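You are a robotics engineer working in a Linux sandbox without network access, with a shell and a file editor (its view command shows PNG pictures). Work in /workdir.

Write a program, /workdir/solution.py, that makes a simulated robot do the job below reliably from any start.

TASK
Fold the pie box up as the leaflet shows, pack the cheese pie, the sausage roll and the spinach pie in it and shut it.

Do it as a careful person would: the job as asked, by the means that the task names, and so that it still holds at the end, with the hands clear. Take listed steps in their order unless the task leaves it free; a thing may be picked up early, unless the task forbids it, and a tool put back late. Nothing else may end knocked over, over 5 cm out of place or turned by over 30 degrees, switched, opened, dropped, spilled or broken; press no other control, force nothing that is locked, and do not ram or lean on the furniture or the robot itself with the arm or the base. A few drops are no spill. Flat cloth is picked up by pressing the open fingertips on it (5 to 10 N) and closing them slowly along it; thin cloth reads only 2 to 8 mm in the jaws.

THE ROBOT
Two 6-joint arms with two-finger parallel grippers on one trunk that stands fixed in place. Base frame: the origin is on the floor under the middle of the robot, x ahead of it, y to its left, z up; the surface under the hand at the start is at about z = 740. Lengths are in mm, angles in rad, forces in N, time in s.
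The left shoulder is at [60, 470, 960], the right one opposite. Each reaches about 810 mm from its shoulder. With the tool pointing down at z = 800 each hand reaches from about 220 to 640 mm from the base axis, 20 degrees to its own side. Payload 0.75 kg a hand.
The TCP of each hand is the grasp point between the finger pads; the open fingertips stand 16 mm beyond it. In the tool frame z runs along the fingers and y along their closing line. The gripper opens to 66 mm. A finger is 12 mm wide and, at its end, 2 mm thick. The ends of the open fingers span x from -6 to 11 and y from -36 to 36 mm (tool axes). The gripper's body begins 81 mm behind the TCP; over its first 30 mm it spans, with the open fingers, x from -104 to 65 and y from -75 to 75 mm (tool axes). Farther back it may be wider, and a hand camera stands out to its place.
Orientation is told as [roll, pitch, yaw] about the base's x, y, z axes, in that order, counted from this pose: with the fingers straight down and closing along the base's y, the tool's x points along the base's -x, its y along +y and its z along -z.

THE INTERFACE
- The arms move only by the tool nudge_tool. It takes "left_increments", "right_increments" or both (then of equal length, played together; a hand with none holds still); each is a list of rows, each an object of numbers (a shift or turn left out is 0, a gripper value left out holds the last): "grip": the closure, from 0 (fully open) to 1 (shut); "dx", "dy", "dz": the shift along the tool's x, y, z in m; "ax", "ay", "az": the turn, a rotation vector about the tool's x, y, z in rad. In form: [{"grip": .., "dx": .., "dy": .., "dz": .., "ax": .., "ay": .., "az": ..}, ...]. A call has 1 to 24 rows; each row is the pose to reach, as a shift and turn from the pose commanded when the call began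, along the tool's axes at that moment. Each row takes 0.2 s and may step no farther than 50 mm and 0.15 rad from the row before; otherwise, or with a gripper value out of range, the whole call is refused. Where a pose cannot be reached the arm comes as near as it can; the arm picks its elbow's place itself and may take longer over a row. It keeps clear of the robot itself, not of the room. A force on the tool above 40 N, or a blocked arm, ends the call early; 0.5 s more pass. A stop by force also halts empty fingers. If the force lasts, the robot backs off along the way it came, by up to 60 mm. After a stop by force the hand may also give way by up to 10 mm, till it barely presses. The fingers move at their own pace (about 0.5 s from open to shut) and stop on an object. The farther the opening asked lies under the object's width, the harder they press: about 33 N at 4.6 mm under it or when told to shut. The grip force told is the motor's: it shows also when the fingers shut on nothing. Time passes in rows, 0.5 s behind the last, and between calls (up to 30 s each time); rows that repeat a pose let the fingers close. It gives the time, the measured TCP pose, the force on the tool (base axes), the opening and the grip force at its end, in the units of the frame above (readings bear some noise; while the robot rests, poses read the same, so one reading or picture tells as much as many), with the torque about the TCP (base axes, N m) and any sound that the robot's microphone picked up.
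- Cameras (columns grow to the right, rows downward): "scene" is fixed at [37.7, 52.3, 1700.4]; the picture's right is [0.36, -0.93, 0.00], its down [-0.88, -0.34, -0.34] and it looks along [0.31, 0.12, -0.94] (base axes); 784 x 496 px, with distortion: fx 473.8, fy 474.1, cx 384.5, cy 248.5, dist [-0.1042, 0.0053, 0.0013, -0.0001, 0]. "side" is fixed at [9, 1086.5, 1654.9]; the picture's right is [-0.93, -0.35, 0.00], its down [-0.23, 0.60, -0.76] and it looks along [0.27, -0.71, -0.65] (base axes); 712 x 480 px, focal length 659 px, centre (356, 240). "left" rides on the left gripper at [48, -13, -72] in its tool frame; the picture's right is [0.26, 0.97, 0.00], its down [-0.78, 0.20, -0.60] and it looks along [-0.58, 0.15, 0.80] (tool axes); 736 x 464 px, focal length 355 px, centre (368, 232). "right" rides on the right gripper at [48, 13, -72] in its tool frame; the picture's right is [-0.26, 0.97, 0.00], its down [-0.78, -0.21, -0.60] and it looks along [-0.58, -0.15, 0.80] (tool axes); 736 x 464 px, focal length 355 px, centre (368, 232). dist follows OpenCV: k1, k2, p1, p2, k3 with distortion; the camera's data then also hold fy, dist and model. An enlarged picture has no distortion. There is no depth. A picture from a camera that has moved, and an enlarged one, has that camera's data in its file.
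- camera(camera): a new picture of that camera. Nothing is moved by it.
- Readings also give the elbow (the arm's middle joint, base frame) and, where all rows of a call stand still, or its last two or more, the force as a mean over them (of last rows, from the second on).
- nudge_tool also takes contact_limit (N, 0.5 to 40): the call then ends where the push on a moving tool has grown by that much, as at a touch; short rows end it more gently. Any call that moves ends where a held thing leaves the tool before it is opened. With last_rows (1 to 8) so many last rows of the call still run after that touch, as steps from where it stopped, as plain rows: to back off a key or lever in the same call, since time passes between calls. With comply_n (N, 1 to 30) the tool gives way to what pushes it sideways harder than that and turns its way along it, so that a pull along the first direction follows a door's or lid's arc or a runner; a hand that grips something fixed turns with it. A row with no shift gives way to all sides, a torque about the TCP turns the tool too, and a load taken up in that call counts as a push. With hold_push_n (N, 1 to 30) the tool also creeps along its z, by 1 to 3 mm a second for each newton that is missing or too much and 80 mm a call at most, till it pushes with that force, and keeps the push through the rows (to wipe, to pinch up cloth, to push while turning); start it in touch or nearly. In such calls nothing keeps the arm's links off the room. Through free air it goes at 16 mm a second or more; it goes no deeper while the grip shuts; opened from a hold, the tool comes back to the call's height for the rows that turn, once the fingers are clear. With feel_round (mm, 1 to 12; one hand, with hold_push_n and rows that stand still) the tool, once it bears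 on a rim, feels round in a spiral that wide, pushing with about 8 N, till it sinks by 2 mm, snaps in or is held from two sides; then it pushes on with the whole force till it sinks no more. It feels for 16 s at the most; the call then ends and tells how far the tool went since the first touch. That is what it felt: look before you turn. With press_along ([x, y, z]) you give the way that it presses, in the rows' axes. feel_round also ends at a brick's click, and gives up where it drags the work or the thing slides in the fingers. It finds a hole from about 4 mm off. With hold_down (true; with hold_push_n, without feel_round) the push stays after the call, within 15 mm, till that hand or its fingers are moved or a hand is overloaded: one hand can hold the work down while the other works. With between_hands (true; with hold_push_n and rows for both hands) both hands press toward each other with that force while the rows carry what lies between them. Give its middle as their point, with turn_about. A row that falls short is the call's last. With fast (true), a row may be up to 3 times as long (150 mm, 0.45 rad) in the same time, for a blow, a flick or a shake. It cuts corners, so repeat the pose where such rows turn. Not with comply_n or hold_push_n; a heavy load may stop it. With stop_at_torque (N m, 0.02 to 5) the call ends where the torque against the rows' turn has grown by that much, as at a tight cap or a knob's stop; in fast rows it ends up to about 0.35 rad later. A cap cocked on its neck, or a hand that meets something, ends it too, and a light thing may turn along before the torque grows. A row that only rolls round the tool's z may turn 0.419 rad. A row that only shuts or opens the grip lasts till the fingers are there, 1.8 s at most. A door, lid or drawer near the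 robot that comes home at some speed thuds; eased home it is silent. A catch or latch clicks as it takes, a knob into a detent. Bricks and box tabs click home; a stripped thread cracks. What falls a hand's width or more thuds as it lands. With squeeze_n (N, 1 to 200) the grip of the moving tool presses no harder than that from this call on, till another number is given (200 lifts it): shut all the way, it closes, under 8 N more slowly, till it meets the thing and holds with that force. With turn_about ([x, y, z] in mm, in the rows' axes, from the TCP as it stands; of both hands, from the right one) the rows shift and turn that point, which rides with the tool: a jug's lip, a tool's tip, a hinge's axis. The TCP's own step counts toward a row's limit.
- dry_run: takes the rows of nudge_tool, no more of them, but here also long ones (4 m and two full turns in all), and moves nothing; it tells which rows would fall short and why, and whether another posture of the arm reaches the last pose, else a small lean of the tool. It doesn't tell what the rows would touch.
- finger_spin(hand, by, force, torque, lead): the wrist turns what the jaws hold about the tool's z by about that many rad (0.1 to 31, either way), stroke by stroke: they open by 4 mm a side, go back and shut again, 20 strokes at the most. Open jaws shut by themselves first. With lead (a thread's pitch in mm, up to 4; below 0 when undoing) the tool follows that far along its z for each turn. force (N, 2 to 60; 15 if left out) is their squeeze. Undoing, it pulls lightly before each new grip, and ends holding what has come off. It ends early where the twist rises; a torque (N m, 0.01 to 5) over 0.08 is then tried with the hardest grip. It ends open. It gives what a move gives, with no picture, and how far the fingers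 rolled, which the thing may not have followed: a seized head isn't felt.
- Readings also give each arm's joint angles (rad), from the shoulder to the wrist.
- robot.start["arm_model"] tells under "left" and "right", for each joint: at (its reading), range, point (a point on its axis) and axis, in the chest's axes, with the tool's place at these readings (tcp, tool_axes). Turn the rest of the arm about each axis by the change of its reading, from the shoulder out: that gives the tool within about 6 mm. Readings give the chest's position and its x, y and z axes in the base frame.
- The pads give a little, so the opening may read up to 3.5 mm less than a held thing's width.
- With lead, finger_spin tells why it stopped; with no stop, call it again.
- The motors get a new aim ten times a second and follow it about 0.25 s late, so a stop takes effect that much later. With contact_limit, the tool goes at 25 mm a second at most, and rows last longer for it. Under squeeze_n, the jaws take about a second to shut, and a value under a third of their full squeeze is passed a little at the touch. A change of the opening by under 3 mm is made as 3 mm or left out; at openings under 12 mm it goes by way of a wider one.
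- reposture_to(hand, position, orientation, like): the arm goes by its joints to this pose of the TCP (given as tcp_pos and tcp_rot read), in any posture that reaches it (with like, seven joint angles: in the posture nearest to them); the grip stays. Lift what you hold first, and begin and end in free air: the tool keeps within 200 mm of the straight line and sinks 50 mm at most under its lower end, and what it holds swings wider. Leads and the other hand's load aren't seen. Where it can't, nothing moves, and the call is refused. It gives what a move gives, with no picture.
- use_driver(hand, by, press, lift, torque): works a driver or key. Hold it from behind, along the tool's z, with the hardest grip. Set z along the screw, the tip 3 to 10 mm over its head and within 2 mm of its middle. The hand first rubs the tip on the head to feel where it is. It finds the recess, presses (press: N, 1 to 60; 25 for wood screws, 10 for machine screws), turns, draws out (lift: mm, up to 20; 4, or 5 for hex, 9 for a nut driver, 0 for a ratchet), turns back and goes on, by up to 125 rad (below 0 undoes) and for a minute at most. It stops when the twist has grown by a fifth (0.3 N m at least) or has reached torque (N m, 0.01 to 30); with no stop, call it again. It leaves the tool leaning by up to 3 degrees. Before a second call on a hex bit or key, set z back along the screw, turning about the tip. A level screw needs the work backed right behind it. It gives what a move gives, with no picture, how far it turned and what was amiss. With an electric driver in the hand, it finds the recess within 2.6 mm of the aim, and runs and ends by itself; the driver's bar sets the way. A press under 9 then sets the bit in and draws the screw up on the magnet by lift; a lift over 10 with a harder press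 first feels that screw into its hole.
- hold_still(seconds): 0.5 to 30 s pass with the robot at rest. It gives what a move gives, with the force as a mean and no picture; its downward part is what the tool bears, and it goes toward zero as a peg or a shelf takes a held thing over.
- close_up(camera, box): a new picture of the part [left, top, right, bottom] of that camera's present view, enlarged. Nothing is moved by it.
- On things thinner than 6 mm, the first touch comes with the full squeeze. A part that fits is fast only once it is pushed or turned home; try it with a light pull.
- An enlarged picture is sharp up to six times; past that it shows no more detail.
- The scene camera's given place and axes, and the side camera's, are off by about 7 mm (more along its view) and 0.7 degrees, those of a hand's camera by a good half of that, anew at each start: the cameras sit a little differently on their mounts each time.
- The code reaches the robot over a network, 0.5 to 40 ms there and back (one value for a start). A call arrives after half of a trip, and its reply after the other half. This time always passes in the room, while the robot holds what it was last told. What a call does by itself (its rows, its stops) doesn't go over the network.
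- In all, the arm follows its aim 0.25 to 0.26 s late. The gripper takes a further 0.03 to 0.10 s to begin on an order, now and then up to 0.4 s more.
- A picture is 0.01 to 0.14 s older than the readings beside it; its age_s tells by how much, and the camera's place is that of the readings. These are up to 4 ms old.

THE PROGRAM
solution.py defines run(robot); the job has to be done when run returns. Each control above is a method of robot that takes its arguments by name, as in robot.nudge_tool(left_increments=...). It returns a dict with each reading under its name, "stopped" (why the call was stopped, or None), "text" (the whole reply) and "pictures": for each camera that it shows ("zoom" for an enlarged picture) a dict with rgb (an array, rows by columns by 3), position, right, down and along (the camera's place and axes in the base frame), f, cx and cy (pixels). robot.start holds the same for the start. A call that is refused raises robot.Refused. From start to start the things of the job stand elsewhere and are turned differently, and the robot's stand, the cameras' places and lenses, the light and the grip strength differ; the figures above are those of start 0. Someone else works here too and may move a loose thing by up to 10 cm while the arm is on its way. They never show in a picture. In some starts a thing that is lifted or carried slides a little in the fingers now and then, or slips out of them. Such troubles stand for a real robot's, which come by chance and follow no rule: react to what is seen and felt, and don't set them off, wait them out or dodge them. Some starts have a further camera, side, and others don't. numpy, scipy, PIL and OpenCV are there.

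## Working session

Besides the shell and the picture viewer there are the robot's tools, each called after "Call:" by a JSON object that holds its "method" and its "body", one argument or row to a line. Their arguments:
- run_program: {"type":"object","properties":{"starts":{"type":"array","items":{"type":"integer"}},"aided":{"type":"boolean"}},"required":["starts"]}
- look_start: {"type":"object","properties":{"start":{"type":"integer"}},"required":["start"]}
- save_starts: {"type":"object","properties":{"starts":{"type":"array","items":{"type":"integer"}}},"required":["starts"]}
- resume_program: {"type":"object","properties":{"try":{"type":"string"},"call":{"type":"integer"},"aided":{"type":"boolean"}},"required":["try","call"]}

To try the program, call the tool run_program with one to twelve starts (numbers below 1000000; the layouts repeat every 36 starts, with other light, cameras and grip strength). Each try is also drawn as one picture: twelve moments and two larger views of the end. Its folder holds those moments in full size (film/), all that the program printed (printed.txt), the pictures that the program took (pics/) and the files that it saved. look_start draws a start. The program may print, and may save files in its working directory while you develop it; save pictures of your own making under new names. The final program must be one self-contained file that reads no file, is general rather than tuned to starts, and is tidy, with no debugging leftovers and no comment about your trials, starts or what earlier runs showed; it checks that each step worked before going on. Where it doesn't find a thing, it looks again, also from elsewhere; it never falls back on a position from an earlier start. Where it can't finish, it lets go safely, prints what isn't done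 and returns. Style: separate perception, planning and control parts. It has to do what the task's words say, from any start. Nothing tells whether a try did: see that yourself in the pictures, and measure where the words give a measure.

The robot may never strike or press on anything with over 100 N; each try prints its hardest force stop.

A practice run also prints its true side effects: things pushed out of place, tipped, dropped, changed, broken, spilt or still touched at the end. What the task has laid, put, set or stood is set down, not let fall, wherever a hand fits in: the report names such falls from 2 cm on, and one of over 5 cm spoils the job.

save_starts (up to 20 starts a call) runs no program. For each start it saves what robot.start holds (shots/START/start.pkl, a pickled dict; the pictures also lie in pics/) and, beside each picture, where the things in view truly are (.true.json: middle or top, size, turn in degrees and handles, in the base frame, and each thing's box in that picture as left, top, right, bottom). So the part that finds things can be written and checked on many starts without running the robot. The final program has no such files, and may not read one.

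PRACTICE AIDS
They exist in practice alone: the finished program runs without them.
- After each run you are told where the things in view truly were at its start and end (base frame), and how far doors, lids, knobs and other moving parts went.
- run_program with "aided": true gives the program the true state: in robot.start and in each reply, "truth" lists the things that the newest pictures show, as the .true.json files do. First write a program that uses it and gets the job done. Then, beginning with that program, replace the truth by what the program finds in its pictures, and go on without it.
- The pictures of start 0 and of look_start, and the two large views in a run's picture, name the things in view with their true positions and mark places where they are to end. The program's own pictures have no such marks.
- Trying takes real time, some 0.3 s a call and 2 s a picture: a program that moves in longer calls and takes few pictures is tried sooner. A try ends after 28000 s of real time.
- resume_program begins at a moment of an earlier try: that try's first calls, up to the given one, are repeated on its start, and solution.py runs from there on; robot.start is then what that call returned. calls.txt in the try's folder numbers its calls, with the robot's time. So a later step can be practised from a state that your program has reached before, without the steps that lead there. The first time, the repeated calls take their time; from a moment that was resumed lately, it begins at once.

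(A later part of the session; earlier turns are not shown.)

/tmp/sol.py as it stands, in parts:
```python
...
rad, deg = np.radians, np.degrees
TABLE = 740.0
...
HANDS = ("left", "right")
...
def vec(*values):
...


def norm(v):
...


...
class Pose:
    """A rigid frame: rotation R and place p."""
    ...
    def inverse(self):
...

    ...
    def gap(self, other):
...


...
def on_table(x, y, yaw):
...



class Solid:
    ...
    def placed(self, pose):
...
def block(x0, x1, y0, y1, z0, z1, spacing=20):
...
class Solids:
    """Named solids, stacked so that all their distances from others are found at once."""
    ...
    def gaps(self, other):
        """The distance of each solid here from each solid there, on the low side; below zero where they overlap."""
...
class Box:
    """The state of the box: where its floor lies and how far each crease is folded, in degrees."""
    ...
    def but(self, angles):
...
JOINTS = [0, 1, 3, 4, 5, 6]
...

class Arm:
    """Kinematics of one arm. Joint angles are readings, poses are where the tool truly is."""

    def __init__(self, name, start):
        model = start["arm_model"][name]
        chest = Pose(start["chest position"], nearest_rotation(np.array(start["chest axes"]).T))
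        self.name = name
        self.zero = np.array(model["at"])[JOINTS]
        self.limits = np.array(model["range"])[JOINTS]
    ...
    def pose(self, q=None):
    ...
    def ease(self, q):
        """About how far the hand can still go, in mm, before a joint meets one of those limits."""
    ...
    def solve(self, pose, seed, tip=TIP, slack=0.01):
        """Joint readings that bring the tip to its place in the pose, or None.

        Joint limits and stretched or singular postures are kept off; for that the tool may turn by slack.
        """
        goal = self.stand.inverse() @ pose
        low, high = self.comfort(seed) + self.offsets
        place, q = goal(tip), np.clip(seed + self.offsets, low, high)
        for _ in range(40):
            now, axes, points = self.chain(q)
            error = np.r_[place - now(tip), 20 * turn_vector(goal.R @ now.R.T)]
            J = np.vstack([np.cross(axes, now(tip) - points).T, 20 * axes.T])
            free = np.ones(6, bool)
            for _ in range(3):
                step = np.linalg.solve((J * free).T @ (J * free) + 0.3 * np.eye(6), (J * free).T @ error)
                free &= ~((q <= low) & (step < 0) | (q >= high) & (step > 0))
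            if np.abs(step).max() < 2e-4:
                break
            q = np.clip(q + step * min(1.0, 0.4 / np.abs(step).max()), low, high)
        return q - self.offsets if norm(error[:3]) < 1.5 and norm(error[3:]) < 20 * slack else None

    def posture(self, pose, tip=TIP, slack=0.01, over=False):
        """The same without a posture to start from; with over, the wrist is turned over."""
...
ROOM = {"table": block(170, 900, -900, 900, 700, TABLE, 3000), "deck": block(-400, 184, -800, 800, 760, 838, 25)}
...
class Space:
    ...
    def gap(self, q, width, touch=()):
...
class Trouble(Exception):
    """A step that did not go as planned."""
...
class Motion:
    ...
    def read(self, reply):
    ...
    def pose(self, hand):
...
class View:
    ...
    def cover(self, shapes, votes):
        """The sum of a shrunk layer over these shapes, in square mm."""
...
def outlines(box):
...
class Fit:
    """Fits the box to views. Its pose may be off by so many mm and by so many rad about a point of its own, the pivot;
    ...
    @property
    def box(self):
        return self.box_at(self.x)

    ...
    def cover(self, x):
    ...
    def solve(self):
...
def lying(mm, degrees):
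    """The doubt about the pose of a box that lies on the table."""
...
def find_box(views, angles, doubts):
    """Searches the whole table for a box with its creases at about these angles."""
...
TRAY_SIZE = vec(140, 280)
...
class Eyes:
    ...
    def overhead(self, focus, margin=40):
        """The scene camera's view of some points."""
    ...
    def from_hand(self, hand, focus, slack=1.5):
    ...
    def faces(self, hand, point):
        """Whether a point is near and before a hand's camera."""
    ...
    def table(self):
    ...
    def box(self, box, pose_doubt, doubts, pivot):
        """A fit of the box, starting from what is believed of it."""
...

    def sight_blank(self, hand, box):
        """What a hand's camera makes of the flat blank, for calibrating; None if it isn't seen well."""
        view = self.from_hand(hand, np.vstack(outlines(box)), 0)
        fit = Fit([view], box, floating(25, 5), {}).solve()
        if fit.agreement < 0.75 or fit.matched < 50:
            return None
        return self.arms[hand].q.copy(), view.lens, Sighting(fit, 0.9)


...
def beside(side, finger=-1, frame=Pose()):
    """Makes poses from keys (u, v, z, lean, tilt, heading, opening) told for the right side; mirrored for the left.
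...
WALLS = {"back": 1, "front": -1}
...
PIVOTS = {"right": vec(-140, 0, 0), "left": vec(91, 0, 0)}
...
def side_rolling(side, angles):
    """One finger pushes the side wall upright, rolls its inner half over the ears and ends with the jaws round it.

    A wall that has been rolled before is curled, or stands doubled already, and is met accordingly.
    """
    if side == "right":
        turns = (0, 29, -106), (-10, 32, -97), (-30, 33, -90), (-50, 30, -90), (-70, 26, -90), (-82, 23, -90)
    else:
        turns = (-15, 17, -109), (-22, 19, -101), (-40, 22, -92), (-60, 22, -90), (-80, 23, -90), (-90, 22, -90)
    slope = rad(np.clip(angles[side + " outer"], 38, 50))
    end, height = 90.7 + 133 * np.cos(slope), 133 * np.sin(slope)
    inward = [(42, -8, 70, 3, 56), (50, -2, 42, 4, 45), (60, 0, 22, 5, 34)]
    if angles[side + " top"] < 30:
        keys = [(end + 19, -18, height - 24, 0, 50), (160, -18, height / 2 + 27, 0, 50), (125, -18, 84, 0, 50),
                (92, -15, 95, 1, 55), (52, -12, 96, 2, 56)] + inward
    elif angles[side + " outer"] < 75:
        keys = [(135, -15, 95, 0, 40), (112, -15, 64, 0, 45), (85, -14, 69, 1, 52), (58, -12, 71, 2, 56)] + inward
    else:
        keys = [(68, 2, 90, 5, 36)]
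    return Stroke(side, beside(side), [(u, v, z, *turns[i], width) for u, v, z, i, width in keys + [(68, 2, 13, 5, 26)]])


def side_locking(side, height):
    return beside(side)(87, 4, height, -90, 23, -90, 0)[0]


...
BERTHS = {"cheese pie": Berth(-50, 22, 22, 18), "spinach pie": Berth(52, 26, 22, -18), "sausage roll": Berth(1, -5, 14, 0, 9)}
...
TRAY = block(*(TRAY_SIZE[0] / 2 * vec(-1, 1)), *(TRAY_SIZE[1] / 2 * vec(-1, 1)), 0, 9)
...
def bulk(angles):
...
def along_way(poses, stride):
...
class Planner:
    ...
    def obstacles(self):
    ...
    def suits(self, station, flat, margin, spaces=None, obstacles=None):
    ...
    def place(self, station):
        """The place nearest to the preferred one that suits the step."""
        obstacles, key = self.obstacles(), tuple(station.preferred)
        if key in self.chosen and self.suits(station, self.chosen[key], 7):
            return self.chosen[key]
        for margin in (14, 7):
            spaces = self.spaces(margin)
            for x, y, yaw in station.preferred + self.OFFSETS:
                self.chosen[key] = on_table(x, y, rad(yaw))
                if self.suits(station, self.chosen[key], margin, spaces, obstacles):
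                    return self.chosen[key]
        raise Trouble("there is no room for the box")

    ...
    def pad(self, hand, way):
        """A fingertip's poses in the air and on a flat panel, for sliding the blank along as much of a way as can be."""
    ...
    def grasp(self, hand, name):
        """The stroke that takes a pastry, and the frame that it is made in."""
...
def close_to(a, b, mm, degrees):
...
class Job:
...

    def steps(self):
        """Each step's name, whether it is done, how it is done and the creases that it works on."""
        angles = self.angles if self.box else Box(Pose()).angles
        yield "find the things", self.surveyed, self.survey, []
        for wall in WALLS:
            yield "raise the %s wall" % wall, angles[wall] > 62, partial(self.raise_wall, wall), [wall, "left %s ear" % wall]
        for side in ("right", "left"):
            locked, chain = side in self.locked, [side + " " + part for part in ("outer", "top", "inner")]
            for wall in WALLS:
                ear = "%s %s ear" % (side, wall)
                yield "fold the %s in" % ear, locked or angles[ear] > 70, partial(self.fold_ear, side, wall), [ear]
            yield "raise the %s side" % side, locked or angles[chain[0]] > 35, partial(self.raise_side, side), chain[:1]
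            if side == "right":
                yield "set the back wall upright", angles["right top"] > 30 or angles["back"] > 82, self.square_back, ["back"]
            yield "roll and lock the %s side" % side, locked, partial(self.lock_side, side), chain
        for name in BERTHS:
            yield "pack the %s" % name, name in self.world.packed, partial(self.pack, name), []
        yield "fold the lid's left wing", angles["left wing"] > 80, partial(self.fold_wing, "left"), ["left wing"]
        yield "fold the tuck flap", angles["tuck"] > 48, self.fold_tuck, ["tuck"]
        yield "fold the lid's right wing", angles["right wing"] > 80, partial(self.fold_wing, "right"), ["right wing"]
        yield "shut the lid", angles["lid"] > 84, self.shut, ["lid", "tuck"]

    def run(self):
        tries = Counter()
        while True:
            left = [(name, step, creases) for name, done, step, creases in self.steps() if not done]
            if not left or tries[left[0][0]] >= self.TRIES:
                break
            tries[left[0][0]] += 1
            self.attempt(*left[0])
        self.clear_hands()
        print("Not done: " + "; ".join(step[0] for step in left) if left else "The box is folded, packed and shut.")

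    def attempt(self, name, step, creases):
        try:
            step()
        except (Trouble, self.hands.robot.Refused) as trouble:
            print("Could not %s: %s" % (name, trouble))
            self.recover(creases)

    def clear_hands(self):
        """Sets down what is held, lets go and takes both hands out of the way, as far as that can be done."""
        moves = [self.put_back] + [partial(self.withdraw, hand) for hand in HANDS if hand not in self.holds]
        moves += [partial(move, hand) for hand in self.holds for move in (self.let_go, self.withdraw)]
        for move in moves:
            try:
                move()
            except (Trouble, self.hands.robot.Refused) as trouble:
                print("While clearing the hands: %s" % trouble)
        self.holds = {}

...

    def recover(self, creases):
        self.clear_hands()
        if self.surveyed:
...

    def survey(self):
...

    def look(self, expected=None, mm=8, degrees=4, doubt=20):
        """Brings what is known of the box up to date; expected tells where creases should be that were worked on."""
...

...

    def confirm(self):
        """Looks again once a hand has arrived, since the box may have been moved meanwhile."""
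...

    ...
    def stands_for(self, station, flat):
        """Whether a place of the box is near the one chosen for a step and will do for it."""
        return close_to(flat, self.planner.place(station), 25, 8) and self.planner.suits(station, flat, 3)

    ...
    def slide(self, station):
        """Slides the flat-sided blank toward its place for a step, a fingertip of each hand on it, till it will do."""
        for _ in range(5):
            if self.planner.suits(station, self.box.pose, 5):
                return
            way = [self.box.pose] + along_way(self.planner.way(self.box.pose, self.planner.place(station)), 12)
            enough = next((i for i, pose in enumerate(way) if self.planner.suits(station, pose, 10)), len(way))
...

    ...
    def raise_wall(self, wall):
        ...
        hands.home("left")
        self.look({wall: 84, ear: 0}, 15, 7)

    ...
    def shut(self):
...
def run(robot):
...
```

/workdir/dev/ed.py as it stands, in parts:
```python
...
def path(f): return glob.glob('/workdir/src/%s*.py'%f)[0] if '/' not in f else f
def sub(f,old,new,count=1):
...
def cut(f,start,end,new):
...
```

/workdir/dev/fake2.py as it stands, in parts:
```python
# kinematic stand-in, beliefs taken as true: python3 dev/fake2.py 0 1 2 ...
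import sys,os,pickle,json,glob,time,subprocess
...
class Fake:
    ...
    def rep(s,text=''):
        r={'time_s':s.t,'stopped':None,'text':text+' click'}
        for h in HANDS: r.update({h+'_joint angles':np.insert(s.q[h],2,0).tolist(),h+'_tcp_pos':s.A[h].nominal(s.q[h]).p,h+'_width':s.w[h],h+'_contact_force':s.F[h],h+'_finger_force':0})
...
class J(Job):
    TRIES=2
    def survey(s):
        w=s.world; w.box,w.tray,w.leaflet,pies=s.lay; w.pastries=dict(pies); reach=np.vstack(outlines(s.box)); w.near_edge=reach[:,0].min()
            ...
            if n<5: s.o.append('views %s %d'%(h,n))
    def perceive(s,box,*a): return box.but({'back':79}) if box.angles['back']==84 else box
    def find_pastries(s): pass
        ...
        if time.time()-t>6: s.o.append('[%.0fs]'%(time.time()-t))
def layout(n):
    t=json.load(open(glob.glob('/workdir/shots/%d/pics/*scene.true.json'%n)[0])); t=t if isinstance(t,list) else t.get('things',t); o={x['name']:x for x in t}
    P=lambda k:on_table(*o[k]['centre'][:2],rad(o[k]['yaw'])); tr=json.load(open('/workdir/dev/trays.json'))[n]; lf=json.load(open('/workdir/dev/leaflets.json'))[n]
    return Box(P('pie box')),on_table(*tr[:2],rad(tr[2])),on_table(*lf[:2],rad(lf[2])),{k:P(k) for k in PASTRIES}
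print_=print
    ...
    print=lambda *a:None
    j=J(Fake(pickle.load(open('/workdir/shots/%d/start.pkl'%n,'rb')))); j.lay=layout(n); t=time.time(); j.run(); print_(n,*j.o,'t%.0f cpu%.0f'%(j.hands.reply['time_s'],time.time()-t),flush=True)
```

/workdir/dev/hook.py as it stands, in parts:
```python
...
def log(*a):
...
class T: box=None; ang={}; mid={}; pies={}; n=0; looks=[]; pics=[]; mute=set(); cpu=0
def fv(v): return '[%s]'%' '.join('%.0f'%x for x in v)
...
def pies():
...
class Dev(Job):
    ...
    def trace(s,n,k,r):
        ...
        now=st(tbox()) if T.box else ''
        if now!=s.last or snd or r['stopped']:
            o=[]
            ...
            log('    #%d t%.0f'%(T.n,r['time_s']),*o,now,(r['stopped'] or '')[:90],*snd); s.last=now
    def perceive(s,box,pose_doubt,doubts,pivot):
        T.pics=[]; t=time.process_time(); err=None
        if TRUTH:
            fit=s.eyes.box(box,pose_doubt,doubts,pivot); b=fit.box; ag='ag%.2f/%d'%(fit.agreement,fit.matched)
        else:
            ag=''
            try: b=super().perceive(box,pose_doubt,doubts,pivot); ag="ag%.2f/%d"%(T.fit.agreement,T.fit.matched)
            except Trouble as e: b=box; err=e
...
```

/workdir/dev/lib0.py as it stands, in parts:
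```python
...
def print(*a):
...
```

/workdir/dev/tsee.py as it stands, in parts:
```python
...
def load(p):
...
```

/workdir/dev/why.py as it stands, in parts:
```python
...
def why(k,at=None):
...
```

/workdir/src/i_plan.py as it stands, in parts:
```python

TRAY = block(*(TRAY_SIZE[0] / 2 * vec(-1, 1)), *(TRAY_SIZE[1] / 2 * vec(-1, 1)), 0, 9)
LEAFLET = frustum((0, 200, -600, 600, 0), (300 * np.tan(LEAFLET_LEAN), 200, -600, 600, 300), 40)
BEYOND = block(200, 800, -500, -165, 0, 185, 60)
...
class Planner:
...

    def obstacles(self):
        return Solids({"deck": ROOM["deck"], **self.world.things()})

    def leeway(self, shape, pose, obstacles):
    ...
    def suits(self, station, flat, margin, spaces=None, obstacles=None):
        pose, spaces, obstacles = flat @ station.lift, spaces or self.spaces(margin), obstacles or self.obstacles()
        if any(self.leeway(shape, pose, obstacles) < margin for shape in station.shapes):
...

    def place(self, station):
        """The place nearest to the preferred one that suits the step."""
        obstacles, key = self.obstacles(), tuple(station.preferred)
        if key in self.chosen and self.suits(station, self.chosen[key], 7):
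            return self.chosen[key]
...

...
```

```bash
cd /workdir && cat > /tmp/e.py <<'E'
import sys; sys.path.insert(0,'/workdir/dev')
from ed import *
sub('h_moves','(-40, 22, -92), (-60, 22, -90), (-80, 23, -90), (-90, 22, -90)','(-40, 20, -92), (-60, 18, -90), (-80, 16, -90), (-90, 15, -90)')
sub('h_moves','beside(side)(87, 4, height, -90, 23, -90, 0)[0]','beside(side)(87, 4, height, -90, 23 if side == "right" else 15, -90, 0)[0]')
sub('i_plan','''        if key in self.chosen and self.suits(station, self.chosen[key], 7):
            return self.chosen[key]
        for margin in (14, 7):
            spaces = self.spaces(margin)
            for x, y, yaw in station.preferred + self.OFFSETS:
                self.chosen[key] = on_table(x, y, rad(yaw))
                if self.suits(station, self.chosen[key], margin, spaces, obstacles):
                    return self.chosen[key]
''','''        flat, margin = self.chosen.get(key, (None, 0))
        if flat and self.suits(station, flat, min(margin, 7)):
            return flat
        for margin in (14, 7, 2):
            spaces = self.spaces(margin)
            for x, y, yaw in station.preferred + self.OFFSETS:
                flat = on_table(x, y, rad(yaw))
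                if self.suits(station, flat, margin, spaces, obstacles):
                    self.chosen[key] = flat, margin
                    return flat
''')
sub('k_job','for _ in range(5):\n            if self.planner.suits','for _ in range(7):\n            if self.planner.suits')
sub('dev/fake2.py','def layout(n):\n','''def synth(n):
    r=np.random.default_rng(n); U=r.uniform
    while True:
        b=Box(on_table(U(295,402),U(230,325) if n%2 else U(15,230),rad(U(-130,-55)))); x,y=b.pose.p[:2]
        t=on_table(U(350,515),y-U(330,440),U(-3.14,3.14)); l=on_table(x+U(280,345),y+U(-70,70),rad(U(-3,3)))
        g=Solids({'t':TRAY.placed(t)}).gaps(Solids({k:v.placed(b.pose) for k,v in bulk({}).items()})).min()
        if g>0 and TRAY.placed(t).points[:,0].min()>x-150 and TRAY.placed(t).points[:,0].max()<l.p[0]-10: break
    return b,t,l,{k:t@Pose((0,d,0)) for k,d in (('cheese pie',-88),('sausage roll',0),('spinach pie',88))}
def layout(n):
    if n>=100: return synth(n)
''')
sub('dev/fake2.py',"j=J(Fake(pickle.load(open('/workdir/shots/%d/start.pkl'%n,'rb')))); j.lay=layout(n); t=time.time(); j.run(); print_(n,*j.o,","j=J(Fake(pickle.load(open('/workdir/shots/%d/start.pkl'%(n%20),'rb')))); j.lay=layout(n); t=time.time(); j.run(); print_(n,'y%.0f ty%.0f'%(j.lay[0].pose.p[1],TRAY.placed(j.lay[1]).points[:,1].max()),*(j.o if os.environ.get('V') else [x for x in j.o if '!!' in x or '[' in x or 'views' in x]),")
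sub('dev/why.py',"/start.pkl'%n","/start.pkl'%(n%20)")
sub('dev/fake2.py',"'text':text+' click'","'text':text+' click'*(s.w['left']<1 and s.w['right']<1)")
E
python3 /tmp/e.py; time ./fk 9 18 0 19 101 103 105 107 109 111 113 115 117 119 121 123
```

```text
9 y315 ty97 views right 4 [27s] [9s] [6s] t713 cpu63
0 y276 ty41 views right 4 t699 cpu28
101 y307 ty127 views right 4 
   !! raise the back wall: the blank does not slide to its place slide<raise_wall
   [9s] 
   !! raise the back wall: the blank does not slide to its place slide<raise_wall
   t182 cpu11
105 y324 ty56 views right 4 [11s] [28s] [7s] [7s] [8s] t701 cpu75
109 y310 ty28 views right 4 t709 cpu18
113 y244 ty4 views right 4 t703 cpu16
117 y245 ty-30 views right 4 t700 cpu20
121 y258 ty-32 views right 4 t696 cpu20
18 y286 ty50 t696 cpu23
19 y202 ty32 views right 4 t673 cpu20
103 y276 ty-44 views right 4 t701 cpu21
107 y275 ty48 views right 4 
   !! pack the sausage roll: the right hand cannot reach [ 484. -102.  776.] postures<perform<pack
   
   !! pack the sausage roll: it is not to be seen pack
   t537 cpu19
111 y246 ty-16 views right 4 t674 cpu21
115 y292 ty-47 views right 4 t698 cpu22
119 y300 ty35 views right 4 [10s] t718 cpu30
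123 y235 ty4 views right 4 t702 cpu20
real	4m13.588s
user	6m59.523s
sys	0m0.201s
```

```bash
cd /workdir && cat > /tmp/t.py <<'E'
import sys; sys.argv=['x','101','quiet']; exec(open('/workdir/dev/why.py').read())
b=j.box; print(b.pose.p,deg(b.yaw),j.world.tray.p,deg(Box(j.world.tray).yaw),j.world.leaflet.p); g=P.place(S['back']); print(g.p,deg(Box(g).yaw))
way=[b.pose]+along_way(P.way(b.pose,g),12); print(len(way),{h:len(P.pad(h,way)) for h in HANDS})
try: j.slide(S['back'])
except Trouble as e: print(e)
print(j.box.pose.p,deg(j.box.yaw)); why('back',(*j.box.pose.p[:2],deg(j.box.yaw)))
j=J(Fake(pickle.load(open('/workdir/shots/7/start.pkl','rb')))); j.lay=layout(107); j.survey(); P=j.planner
j.world.box=Box(P.place(S['pack']),A); print(j.box.pose.p)
st,fr=P.grasp('right','sausage roll'); arm=P.arms['right']; q=arm.posture(fr@st.start,slack=.15); print(fr.p,deg(Box(fr).yaw))
for leg in st.legs:
    for p,w in leg:
        q2=arm.solve(fr@p,q,slack=.06); print(None if q2 is None else (np.round(q2,2).tolist(),round(arm.ease(q2)),round(deg(arm.pose(q2).gap(fr@p)[1]),1))); q=q if q2 is None else q2
E
python3 /tmp/t.py
```

```text
[319.  306.5 740. ] -78.9327826539367 [427.7 -26.9 740. ] 142.05530059883625 [636.3 291.2 740. ]
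[309. 245. 740.] -88.0
7 {'left': 7, 'right': 7}
the blank does not slide to its place
[309. 245. 740.] -88.0
back 309.0 245.0 -88.0 leeway [3]
     right j1:0 j1:0sausage roll/rail:9
[335.  95. 740.]
[ 471.2 -108.6  740. ] 117.62915073940651
([0.7, 1.08, 0.55, 0.04, 1.67, 0.22], 0, np.float64(1.8))
([0.7, 1.09, 0.55, 0.04, 1.66, 0.22], 0, np.float64(1.5))
([0.7, 1.11, 0.55, 0.04, 1.65, 0.22], 0, np.float64(1.2))
([0.7, 1.13, 0.55, 0.04, 1.64, 0.22], 0, np.float64(1.0))
([0.7, 1.14, 0.55, 0.04, 1.62, 0.22], 0, np.float64(0.8))
([0.7, 1.16, 0.55, 0.04, 1.61, 0.22], 0, np.float64(0.7))
None
([0.7, 1.16, 0.61, 0.04, 1.53, 0.21], 0, np.float64(1.6))
```

```bash
cd /workdir && cat > /tmp/e.py <<'E'
import sys; sys.path.insert(0,'/workdir/dev')
from ed import *
cut('c_arm','            free = np.ones(6, bool)','            if np.abs(step).max() < 2e-4','''            step = bounded_step(J, error, 1.0 * (q <= low) - (q >= high))
''')
sub('c_arm','class Arm:','''def bounded_step(J, error, allowed):
    """The damped least-squares step; where allowed is 1 or -1, a joint is at a limit and may go only that way."""
    best = np.inf, None
    for free in product(*[(1, 0) if way else (1,) for way in allowed]):
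        moving = J * free
        step = np.linalg.solve(moving.T @ moving + 0.3 * np.eye(6), moving.T @ error)
        if np.all(step * allowed >= 0):
            if all(free):
                return step
            best = min(best, (norm(J @ step - error), step), key=lambda pair: pair[0])
    return best[1]


class Arm:''')
sub('k_job','''        return close_to(flat, self.planner.place(station), 25, 8) and self.planner.suits(station, flat, 3)''','''        goal = self.planner.place(station)
        return close_to(flat, goal, 5, 2) or close_to(flat, goal, 25, 8) and self.planner.suits(station, flat, 3)''')
sub('k_job','''            if self.planner.suits(station, self.box.pose, 5):
                return
''','''            if self.planner.suits(station, self.box.pose, 5) or self.stands_for(station, self.box.pose):
                return
''')
cut('k_job','    def steps(self):','    def clear_hands','''    def steps(self):
        """Each step's name, whether it is done, how it is done, and how it may have left the creases if it fails."""
        angles = self.angles if self.box else Box(Pose()).angles

        def unsure(*names):
            return [{name: angles[name] for name in names}]

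        yield "find the things", self.surveyed, self.survey, []
        for wall in WALLS:
            yield f"raise the {wall} wall", angles[wall] > 62, partial(self.raise_wall, wall), unsure(wall, f"left {wall} ear")
        for side in ("right", "left"):
            outer, top, inner = (f"{side} {part}" for part in ("outer", "top", "inner"))
            rolled = angles[top] > 30
            for wall in WALLS:
                ear = f"{side} {wall} ear"
                yield f"fold the {ear} in", rolled or angles[ear] > 70, partial(self.fold_ear, side, wall), unsure(ear)
            yield f"raise the {side} side", rolled or angles[outer] > 35, partial(self.raise_side, side), unsure(outer)
            if side == "right":
                yield "set the back wall upright", rolled or angles["back"] > 82, self.square_back, unsure("back")
            shapes = [dict(zip((outer, top, inner), shape)) for shape in ((48, 0, 0), (51, 57, 37), (90, 82, 98))]
            yield f"roll and lock the {side} side", side in self.locked, partial(self.lock_side, side), shapes
        for name in BERTHS:
            yield f"pack the {name}", name in self.world.packed, partial(self.pack, name), []
        yield "fold the lid's left wing", angles["left wing"] > 80, partial(self.fold_wing, "left"), unsure("left wing")
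        yield "fold the tuck flap", angles["tuck"] > 48, self.fold_tuck, unsure("tuck")
        yield "fold the lid's right wing", angles["right wing"] > 80, partial(self.fold_wing, "right"), unsure("right wing")
        yield "shut the lid", angles["lid"] > 84, self.shut, unsure("lid", "tuck")

    def run(self):
        tries = Counter()
        while True:
            left = [(name, step, outcomes) for name, done, step, outcomes in self.steps() if not done]
            if not left or tries[left[0][0]] >= self.TRIES:
                break
            tries[left[0][0]] += 1
            self.attempt(*left[0])
        self.clear_hands()
        print("Not done: " + "; ".join(step[0] for step in left) if left else "The box is folded, packed and shut.")

    def attempt(self, name, step, outcomes):
        try:
            step()
        except (Trouble, self.hands.robot.Refused) as trouble:
            print(f"Could not {name}: {trouble}")
            self.recover(outcomes)

''')
cut('k_job','    def recover(self','    def survey','''    def recover(self, outcomes):
        self.clear_hands()
        if self.surveyed:
            try:
                self.look(*outcomes, mm=25, degrees=12, doubt=45 if len(outcomes) == 1 else 7)
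            except Trouble as trouble:
                print(f"While looking again: {trouble}")

''')
cut('k_job','    def look(self','    def confirm','''    def look(self, *expected, mm=8, degrees=4, doubt=20):
        """Brings what is known of the box up to date; expected are guesses at the creases that were worked on."""
        creases, pose_doubt, pivot = self.creases(), lying(mm, degrees), (0, 0, 0)
        for hold in self.holds.values():
            pose_doubt += vec(0, 0, 1.5, rad(1.2), rad(1.2), 0)
            if hold.lifted:
                pose_doubt[3], pivot = rad(4), PIVOTS[hold.lifted]
            if hold.lifted == "right":
                creases.update({"left top": (6, 3), "left inner": (4, 3)})
        angles, doubts = ({name: pair[i] for name, pair in creases.items()} for i in (0, 1))
        doubts.update((name, doubt) for guess in expected for name in guess)
        guesses = [Box(self.box.pose, {**angles, **guess}) for guess in expected or [{}]]
        self.world.box = self.perceive(guesses, pose_doubt, doubts, pivot)

    def perceive(self, guesses, pose_doubt, doubts, pivot):
        """Looks for the box where it should be, then around there, then all over the table."""
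        fit = self.eyes.box(guesses, pose_doubt, doubts, pivot)
        if fit.agreement < 0.6:
            fit = self.eyes.box(guesses, np.maximum(pose_doubt, lying(60, 20)), doubts, pivot)
        if fit.agreement < 0.6 and not self.holds:
            fit = find_box([self.eyes.table()], fit.prior.angles, doubts)
        if fit.agreement < 0.6:
            raise Trouble("the box is not to be seen as it should be")
        return fit.box

''')
sub('k_job','self.look({wall: 84, ear: 0}, 15, 7)','self.look({wall: 84, ear: 0}, mm=15, degrees=7)')
cut('g2_eyes','    def box(self','    def sight_blank','''    def box(self, guesses, pose_doubt, doubts, pivot):
        """The best fit of the box, starting from each guess at it."""
        focus = np.vstack(outlines(guesses[0]))
        views = [self.overhead(focus, 25 + 1.5 * pose_doubt[0])]
        views += [self.from_hand(hand, focus) for hand in HANDS if self.faces(hand, guesses[0].pose((0, 0, 30)))]
        fits = [Fit(views, box, pose_doubt, doubts, pivot).solve() for box in guesses]
        return max(fits, key=lambda fit: fit.cover(fit.x))

''')
sub('dev/hook.py','''    def perceive(s,box,pose_doubt,doubts,pivot):
        T.pics=[];''','''    def perceive(s,guesses,pose_doubt,doubts,pivot):
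        box=guesses[0]; T.pics=[];''')
sub('dev/hook.py','s.eyes.box(box,pose_doubt','s.eyes.box(guesses,pose_doubt')
sub('dev/hook.py','super().perceive(box,','super().perceive(guesses,')
sub('dev/fake2.py',"def perceive(s,box,*a): return box.but({'back':79}) if box.angles['back']==84 else box","def perceive(s,g,*a): box=g[0]; return box.but({'back':79}) if box.angles['back']==84 else box")
E
python3 /tmp/e.py; ./st 64:8 'pack the cheese' 1 | cut -c1-170; cat > /tmp/x.py <<'E'
_run=Dev.run
def _r(s):
    s.step='x'; s.recover([x for x in s.steps() if x[0]=='roll and lock the right side'][0][3]); log(st(s.box)); _run(s)
Dev.run=_r
E
./mk from=64:1:261 with=/tmp/x.py stop="fold the left back"; ./fk 107 101
```

```text
064_start8
== pack the cheese pie  #329 t573 cpu35 box(412,148,-73) FW=90 BW=88
 #330 r[84 2 32] w28 F[-2 2 1] box(412,148,-73) 
 #332 r[524 -191 269] w28 F[0 4 2] box(412,148,-73) BW=89
 #338 l[-89 3 43] w6 F[1 -1 3] box(412,147,-73) 
 #339 l[-89 3 44] w6 F[-2 4 1] box(348,96,-3) 
  spot #349 cheese pie scene [-2 -1] hand [-1 -1] 1
!! pack the cheese pie: it is not in the jaws as it should be feel<pack
107 y275 ty48 views right 4 t704 cpu25
101 y307 ty127 views right 4 [18s] [17s] [11s] 
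   !! pack the cheese pie: there is no room for the box place<stands_for<set_at<pack
   [9s] 
   !! pack the cheese pie: there is no room for the box place<stands_for<set_at<pack
   [10s] t470 cpu77
```

Call:
{"method": "resume_program", "body": {
  "try": "064_start1",
  "call": 261,
  "aided": true
}}

```text
start 1: the program ran to its end; ended at 492 s after 31 calls; force stops 0; side effects: pie box front is still touched; picture: runs/068_start1/film.png
truly, at the start (base frame, mm): pie box middle [371.0, 172.0, 741.0], turned -96.0 degrees; cheese pie middle [526.0, -306.0, 754.0], turned 54.0 degrees; pie box inside top [375.0, 171.0, 742.0], turned -96.0 degrees; sausage roll middle [455.0, -255.0, 755.0], turned 54.0 degrees; spinach pie middle [383.0, -203.0, 754.0], turned 54.0 degrees; pastry tray middle [455.0, -255.0, 744.0], turned 54.0 degrees; pie box front wall middle [281.0, 181.0, 741.0], turned to 0.0 degrees (shut 90.0, open 0.0); pie box right front ear middle [271.0, 67.0, 741.0], turned to -0.0 degrees (shut 90.0, open 0.0); pie box right outer wall middle [359.0, 49.0, 741.0], turned to -0.0 degrees (shut 90.0, open 0.0); pie box right wall top middle [356.0, 15.0, 741.0], turned to 0.0 degrees (shut 90.0, open 0.0); pie box back wall middle [461.0, 163.0, 741.0], turned to -0.0 degrees (shut 90.0, open 0.0); pie box right back ear middle [448.0, 49.0, 741.0], turned to 0.0 degrees (shut 90.0, open 0.0); pie box right inner wall middle [352.0, -18.0, 741.0], turned to 0.0 degrees (shut 90.0, open 0.0); pie box left front ear middle [294.0, 294.0, 741.0], turned to -0.0 degrees (shut 90.0, open 0.0); pie box left outer wall middle [383.0, 294.0, 741.0], turned to -0.0 degrees (shut 90.0, open 0.0); pie box left back ear middle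 [471.0, 277.0, 741.0], turned to 0.0 degrees (shut 90.0, open 0.0)
truly, at the end (base frame, mm): pie box middle [372.0, 139.0, 741.0], turned -83.0 degrees; cheese pie middle [526.0, -306.0, 754.0], turned 54.0 degrees; pie box inside top [376.0, 140.0, 742.0], turned -83.0 degrees; sausage roll middle [455.0, -255.0, 755.0], turned 54.0 degrees; spinach pie middle [383.0, -203.0, 754.0], turned 54.0 degrees; pie box front wall middle [314.0, 132.0, 773.0], turned to 90.2 degrees (shut 90.0, open 0.0); pie box right wall top middle [383.0, 51.0, 805.0], turned to 90.2 degrees (shut 90.0, open 0.0); pie box left front ear middle [300.0, 245.0, 772.0], turned to 0.5 degrees (shut 90.0, open 0.0); pie box right front ear middle [351.0, 47.0, 771.0], turned to 89.5 degrees (shut 90.0, open 0.0); pie box right inner wall middle [382.0, 53.0, 774.0], turned to 90.1 degrees (shut 90.0, open 0.0); pie box right outer wall middle [383.0, 49.0, 773.0], turned to 89.6 degrees (shut 90.0, open 0.0); pie box right back ear middle [416.0, 55.0, 773.0], turned to 89.5 degrees (shut 90.0, open 0.0); pie box right lid wing middle [449.0, 41.0, 864.0], turned to 0.7 degrees (shut 90.0, open 0.0); pie box left outer wall middle [356.0, 261.0, 742.0], turned to 0.4 degrees (shut 90.0, open 0.0); pie box back wall middle [431.0, 147.0, 773.0], turned to 87.1 degrees (shut 90.0, open 0.0); pie box lid middle [436.0, 147.0, 862.0], turned to -0.2 degrees (shut 90.0, open 0.0)
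truly, parts that move: pie box front wall turns from 90 (shut) to 0 (open) degrees: 0 at the start, 0 to 90.7 on the way, 90.2 at the end; pie box right front ear turns from 90 (shut) to 0 (open) degrees: -0 at the start, -0 to 90.1 on the way, 89.5 at the end; pie box right outer wall turns from 90 (shut) to 0 (open) degrees: -0 at the start, -0 to 90.4 on the way, 89.6 at the end; pie box right wall top turns from 90 (shut) to 0 (open) degrees: 0 at the start, 0 to 102.1 on the way, 90.2 at the end; pie box back wall turns from 90 (shut) to 0 (open) degrees: -0 at the start, -0 to 87.1 on the way, 87.1 at the end; pie box right back ear turns from 90 (shut) to 0 (open) degrees: 0 at the start, 0 to 90.8 on the way, 89.5 at the end; pie box right inner wall turns from 90 (shut) to 0 (open) degrees: 0 at the start, 0 to 106.2 on the way, 90.1 at the end; pie box left front ear turns from 90 (shut) to 0 (open) degrees: -0 at the start, -0 to 0.5 on the way, 0.5 at the end
```

```bash
cd /workdir && head -3 runs/068_start1/log.txt; ./st 68 'roll|set' | cut -c1-150
```

```text
  look #263 v1 ag0.97/436 1.2s d[-2 4 0] r[-1 0 0] RO-34 RT+66 RI+31 
box(372,142,-83) FW=88 BW=84 RFE=89 RBE=93 RO=53 RT=54 RI=36
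== roll and lock the right side  #263 t456 cpu2 box(369,140,-83) FW=86 BW=84 LBE=4 RFE=90 RBE=93 RO=87 RT=-12 RI=5 
068_start1
== roll and lock the right side  #263 t456 cpu2 box(369,140,-83) FW=86 BW=84 LBE=4 RFE=90 RBE=93 RO=87 RT=-12 RI=5
 #264 l[-55 -57 85] w40 F[0 1 2] box(369,140,-83) BW=85 RFE=88 RI=37
  look #266 v2 ag0.98/395 0.5s d[-2 5 0] r[-1 0 0] RO-35 RT+67
 #267 l[-39 -56 43] w40 F[-4 -2 3] box(369,140,-83) RBE=88 
 #268 l[-37 -56 43] w1 F[-2 -1 2] box(370,140,-83) 
 #269 l[-38 -53 43] w1 F[-2 -3 3] box(367,137,-83) FW=91 BW=84 
 #270 r[169 -6 99] w40 F[4 -4 1] box(368,137,-83) RO=51 RT=57 
 #272 r[128 -15 55] w46 F[4 -4 1] box(369,138,-83) FW=90 RO=52 RT=68 RI=39
 #273 r[105 -10 55] w52 F[4 -4 1] box(369,138,-83) RFE=89 RO=67 RI=40
 #274 r[79 -6 58] w55 F[5 -4 1] box(369,138,-83) RO=74 RT=64 
 #275 r[66 -2 60] w55 F[6 -4 0] box(370,138,-83) RBE=89 RO=88 RT=59 RI=37
 #276 r[71 4 39] w45 F[6 -3 2] box(370,139,-83) RO=87 RT=77 RI=48
 #277 r[75 2 22] w33 F[7 -4 3] box(370,139,-83) RFE=90 RO=89 RT=92 RI=58
 #278 r[77 4 15] w26 F[-0 1 2] box(371,140,-82) BW=85 RBE=90 RO=90 RT=96 RI=63
 #279 r[88 4 14] w5 F[5 -4 3] box(372,141,-82) RT=74 RI=106
 #280 r[87 3 15] w14 F[2 -1 0] box(372,141,-82) RT=82 RI=98
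 #281 r[86 2 41] w14 F[1 -0 -2] box(372,141,-82) RI=97
 #282 r[87 3 41] w6 F[-4 2 0] box(372,141,-82) RT=84 
 #283 r[89 0 28] w7 F[-4 1 9] box(372,140,-83) BW=87 RT=90 RI=90  heard: click, click
 #284 r[87 -2 27] w14 F[0 0 -2] box(372,139,-83) 
```

```bash
cd /workdir && cat > /tmp/t.py <<'E'
import sys; sys.argv=['x','101','quiet']; exec(open('/workdir/dev/why.py').read())
t=time.time(); sp=P.spaces(7); ob=P.obstacles(); ok=[]
for x,y,yaw in product(range(260,480,16),range(0,320,16),range(-96,40,8)):
    if P.suits(S['pack'],on_table(x,y,rad(yaw)),7,sp,ob): ok.append((x,y,yaw))
print(len(ok),ok[:40],time.time()-t)
for at in [(300,150,-10),(320,170,-20),(330,180,-40),(340,190,-60),(360,190,-80)]: why('pack',at)
E
python3 /tmp/t.py
```

```text
0 [] 4.17896294593811
pack 300 150 -10 leeway [1]
     right j2:0 j2:0 j1:0deck/rail:15 NONE
     right j2:4 j5:2 j1:0 NONE
     right NONE j2:0 j1:0 NONE
     left . .deck/minus finger:-12
pack 320 170 -20 leeway [24]
     right NONE NONE NONE NONE
     right NONE NONE NONE NONE
     right NONE NONE NONE NONE
     left . .deck/minus knuckle:2
pack 330 180 -40 leeway [30]
     right NONE NONE NONE NONE
     right NONE NONE NONE NONE
     right NONE NONE NONE NONE
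     left . .deck/minus finger:13
pack 340 190 -60 leeway [23]
     right NONE NONE NONE NONE
     right NONE NONE NONE NONE
     right NONE NONE NONE NONE
     left . .deck/housing:14
pack 360 190 -80 leeway [10]
     right NONE NONE NONE NONE
     right NONE NONE NONE NONE
     right NONE NONE NONE NONE
```

```bash
cd /workdir && cat > /tmp/e.py <<'E'
import sys; sys.path.insert(0,'/workdir/dev')
from ed import *
sub('i_plan','''    def obstacles(self):
        return Solids({"deck": ROOM["deck"], **self.world.things()})
''','''    def obstacles(self, margin=14):
        """What the box has to keep clear of. Where there is hardly any room, it may graze the tray's rim."""
        things = self.world.things()
        if margin < 3 and "tray" in things:
            things["tray"] = tray_solid(14).placed(self.world.tray)
        return Solids({"deck": ROOM["deck"], **things})
''')
sub('i_plan','obstacles or self.obstacles()','obstacles or self.obstacles(margin)')
sub('i_plan','''        obstacles, key = self.obstacles(), tuple(station.preferred)
''','''        key = tuple(station.preferred)
''')
sub('i_plan','''            spaces = self.spaces(margin)
            for x, y''','''            spaces, obstacles = self.spaces(margin), self.obstacles(margin)
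            for x, y''')
sub('i_plan','''TRAY = block(*(TRAY_SIZE[0] / 2 * vec(-1, 1)), *(TRAY_SIZE[1] / 2 * vec(-1, 1)), 0, 9)
''','''def tray_solid(inset=0):
    x, y = TRAY_SIZE / 2 - inset
    return block(-x, x, -y, y, 0, 9)


TRAY = tray_solid()
''')
sub('dev/hook.py',"if now!=s.last or snd or r['stopped']:","pk=getattr(s,'step','').startswith('pack') and T.pies.get(s.step[9:]) if 'right_increments' in k else None\n        if pk:\n            a=s.hands.arms['right']; tp=a.pose(np.array(r['right_joint angles'])[JOINTS]); log('    #%d pk w%.0f F%s in tool %s z%.0f yaw%.0f tilt%.0f'%(T.n,r['right_width'],fv(r['right_contact_force']),fv(tp.inverse()(pk['centre'])),pk['centre'][2]-TABLE,pk['yaw'],pk['tilt']))\n        if now!=s.last or snd or r['stopped']:")
E
python3 /tmp/e.py; ./fk 101 9; ./mk
```

```text
101 y307 ty127 views right 4 [14s] [16s] [11s] 
   !! pack the cheese pie: the cheese pie is out of reach grasp<pack
   [6s] 
   !! pack the cheese pie: the cheese pie is out of reach grasp<pack
   t476 cpu59
9 y315 ty97 views right 4 [24s] [8s] t713 cpu59
```

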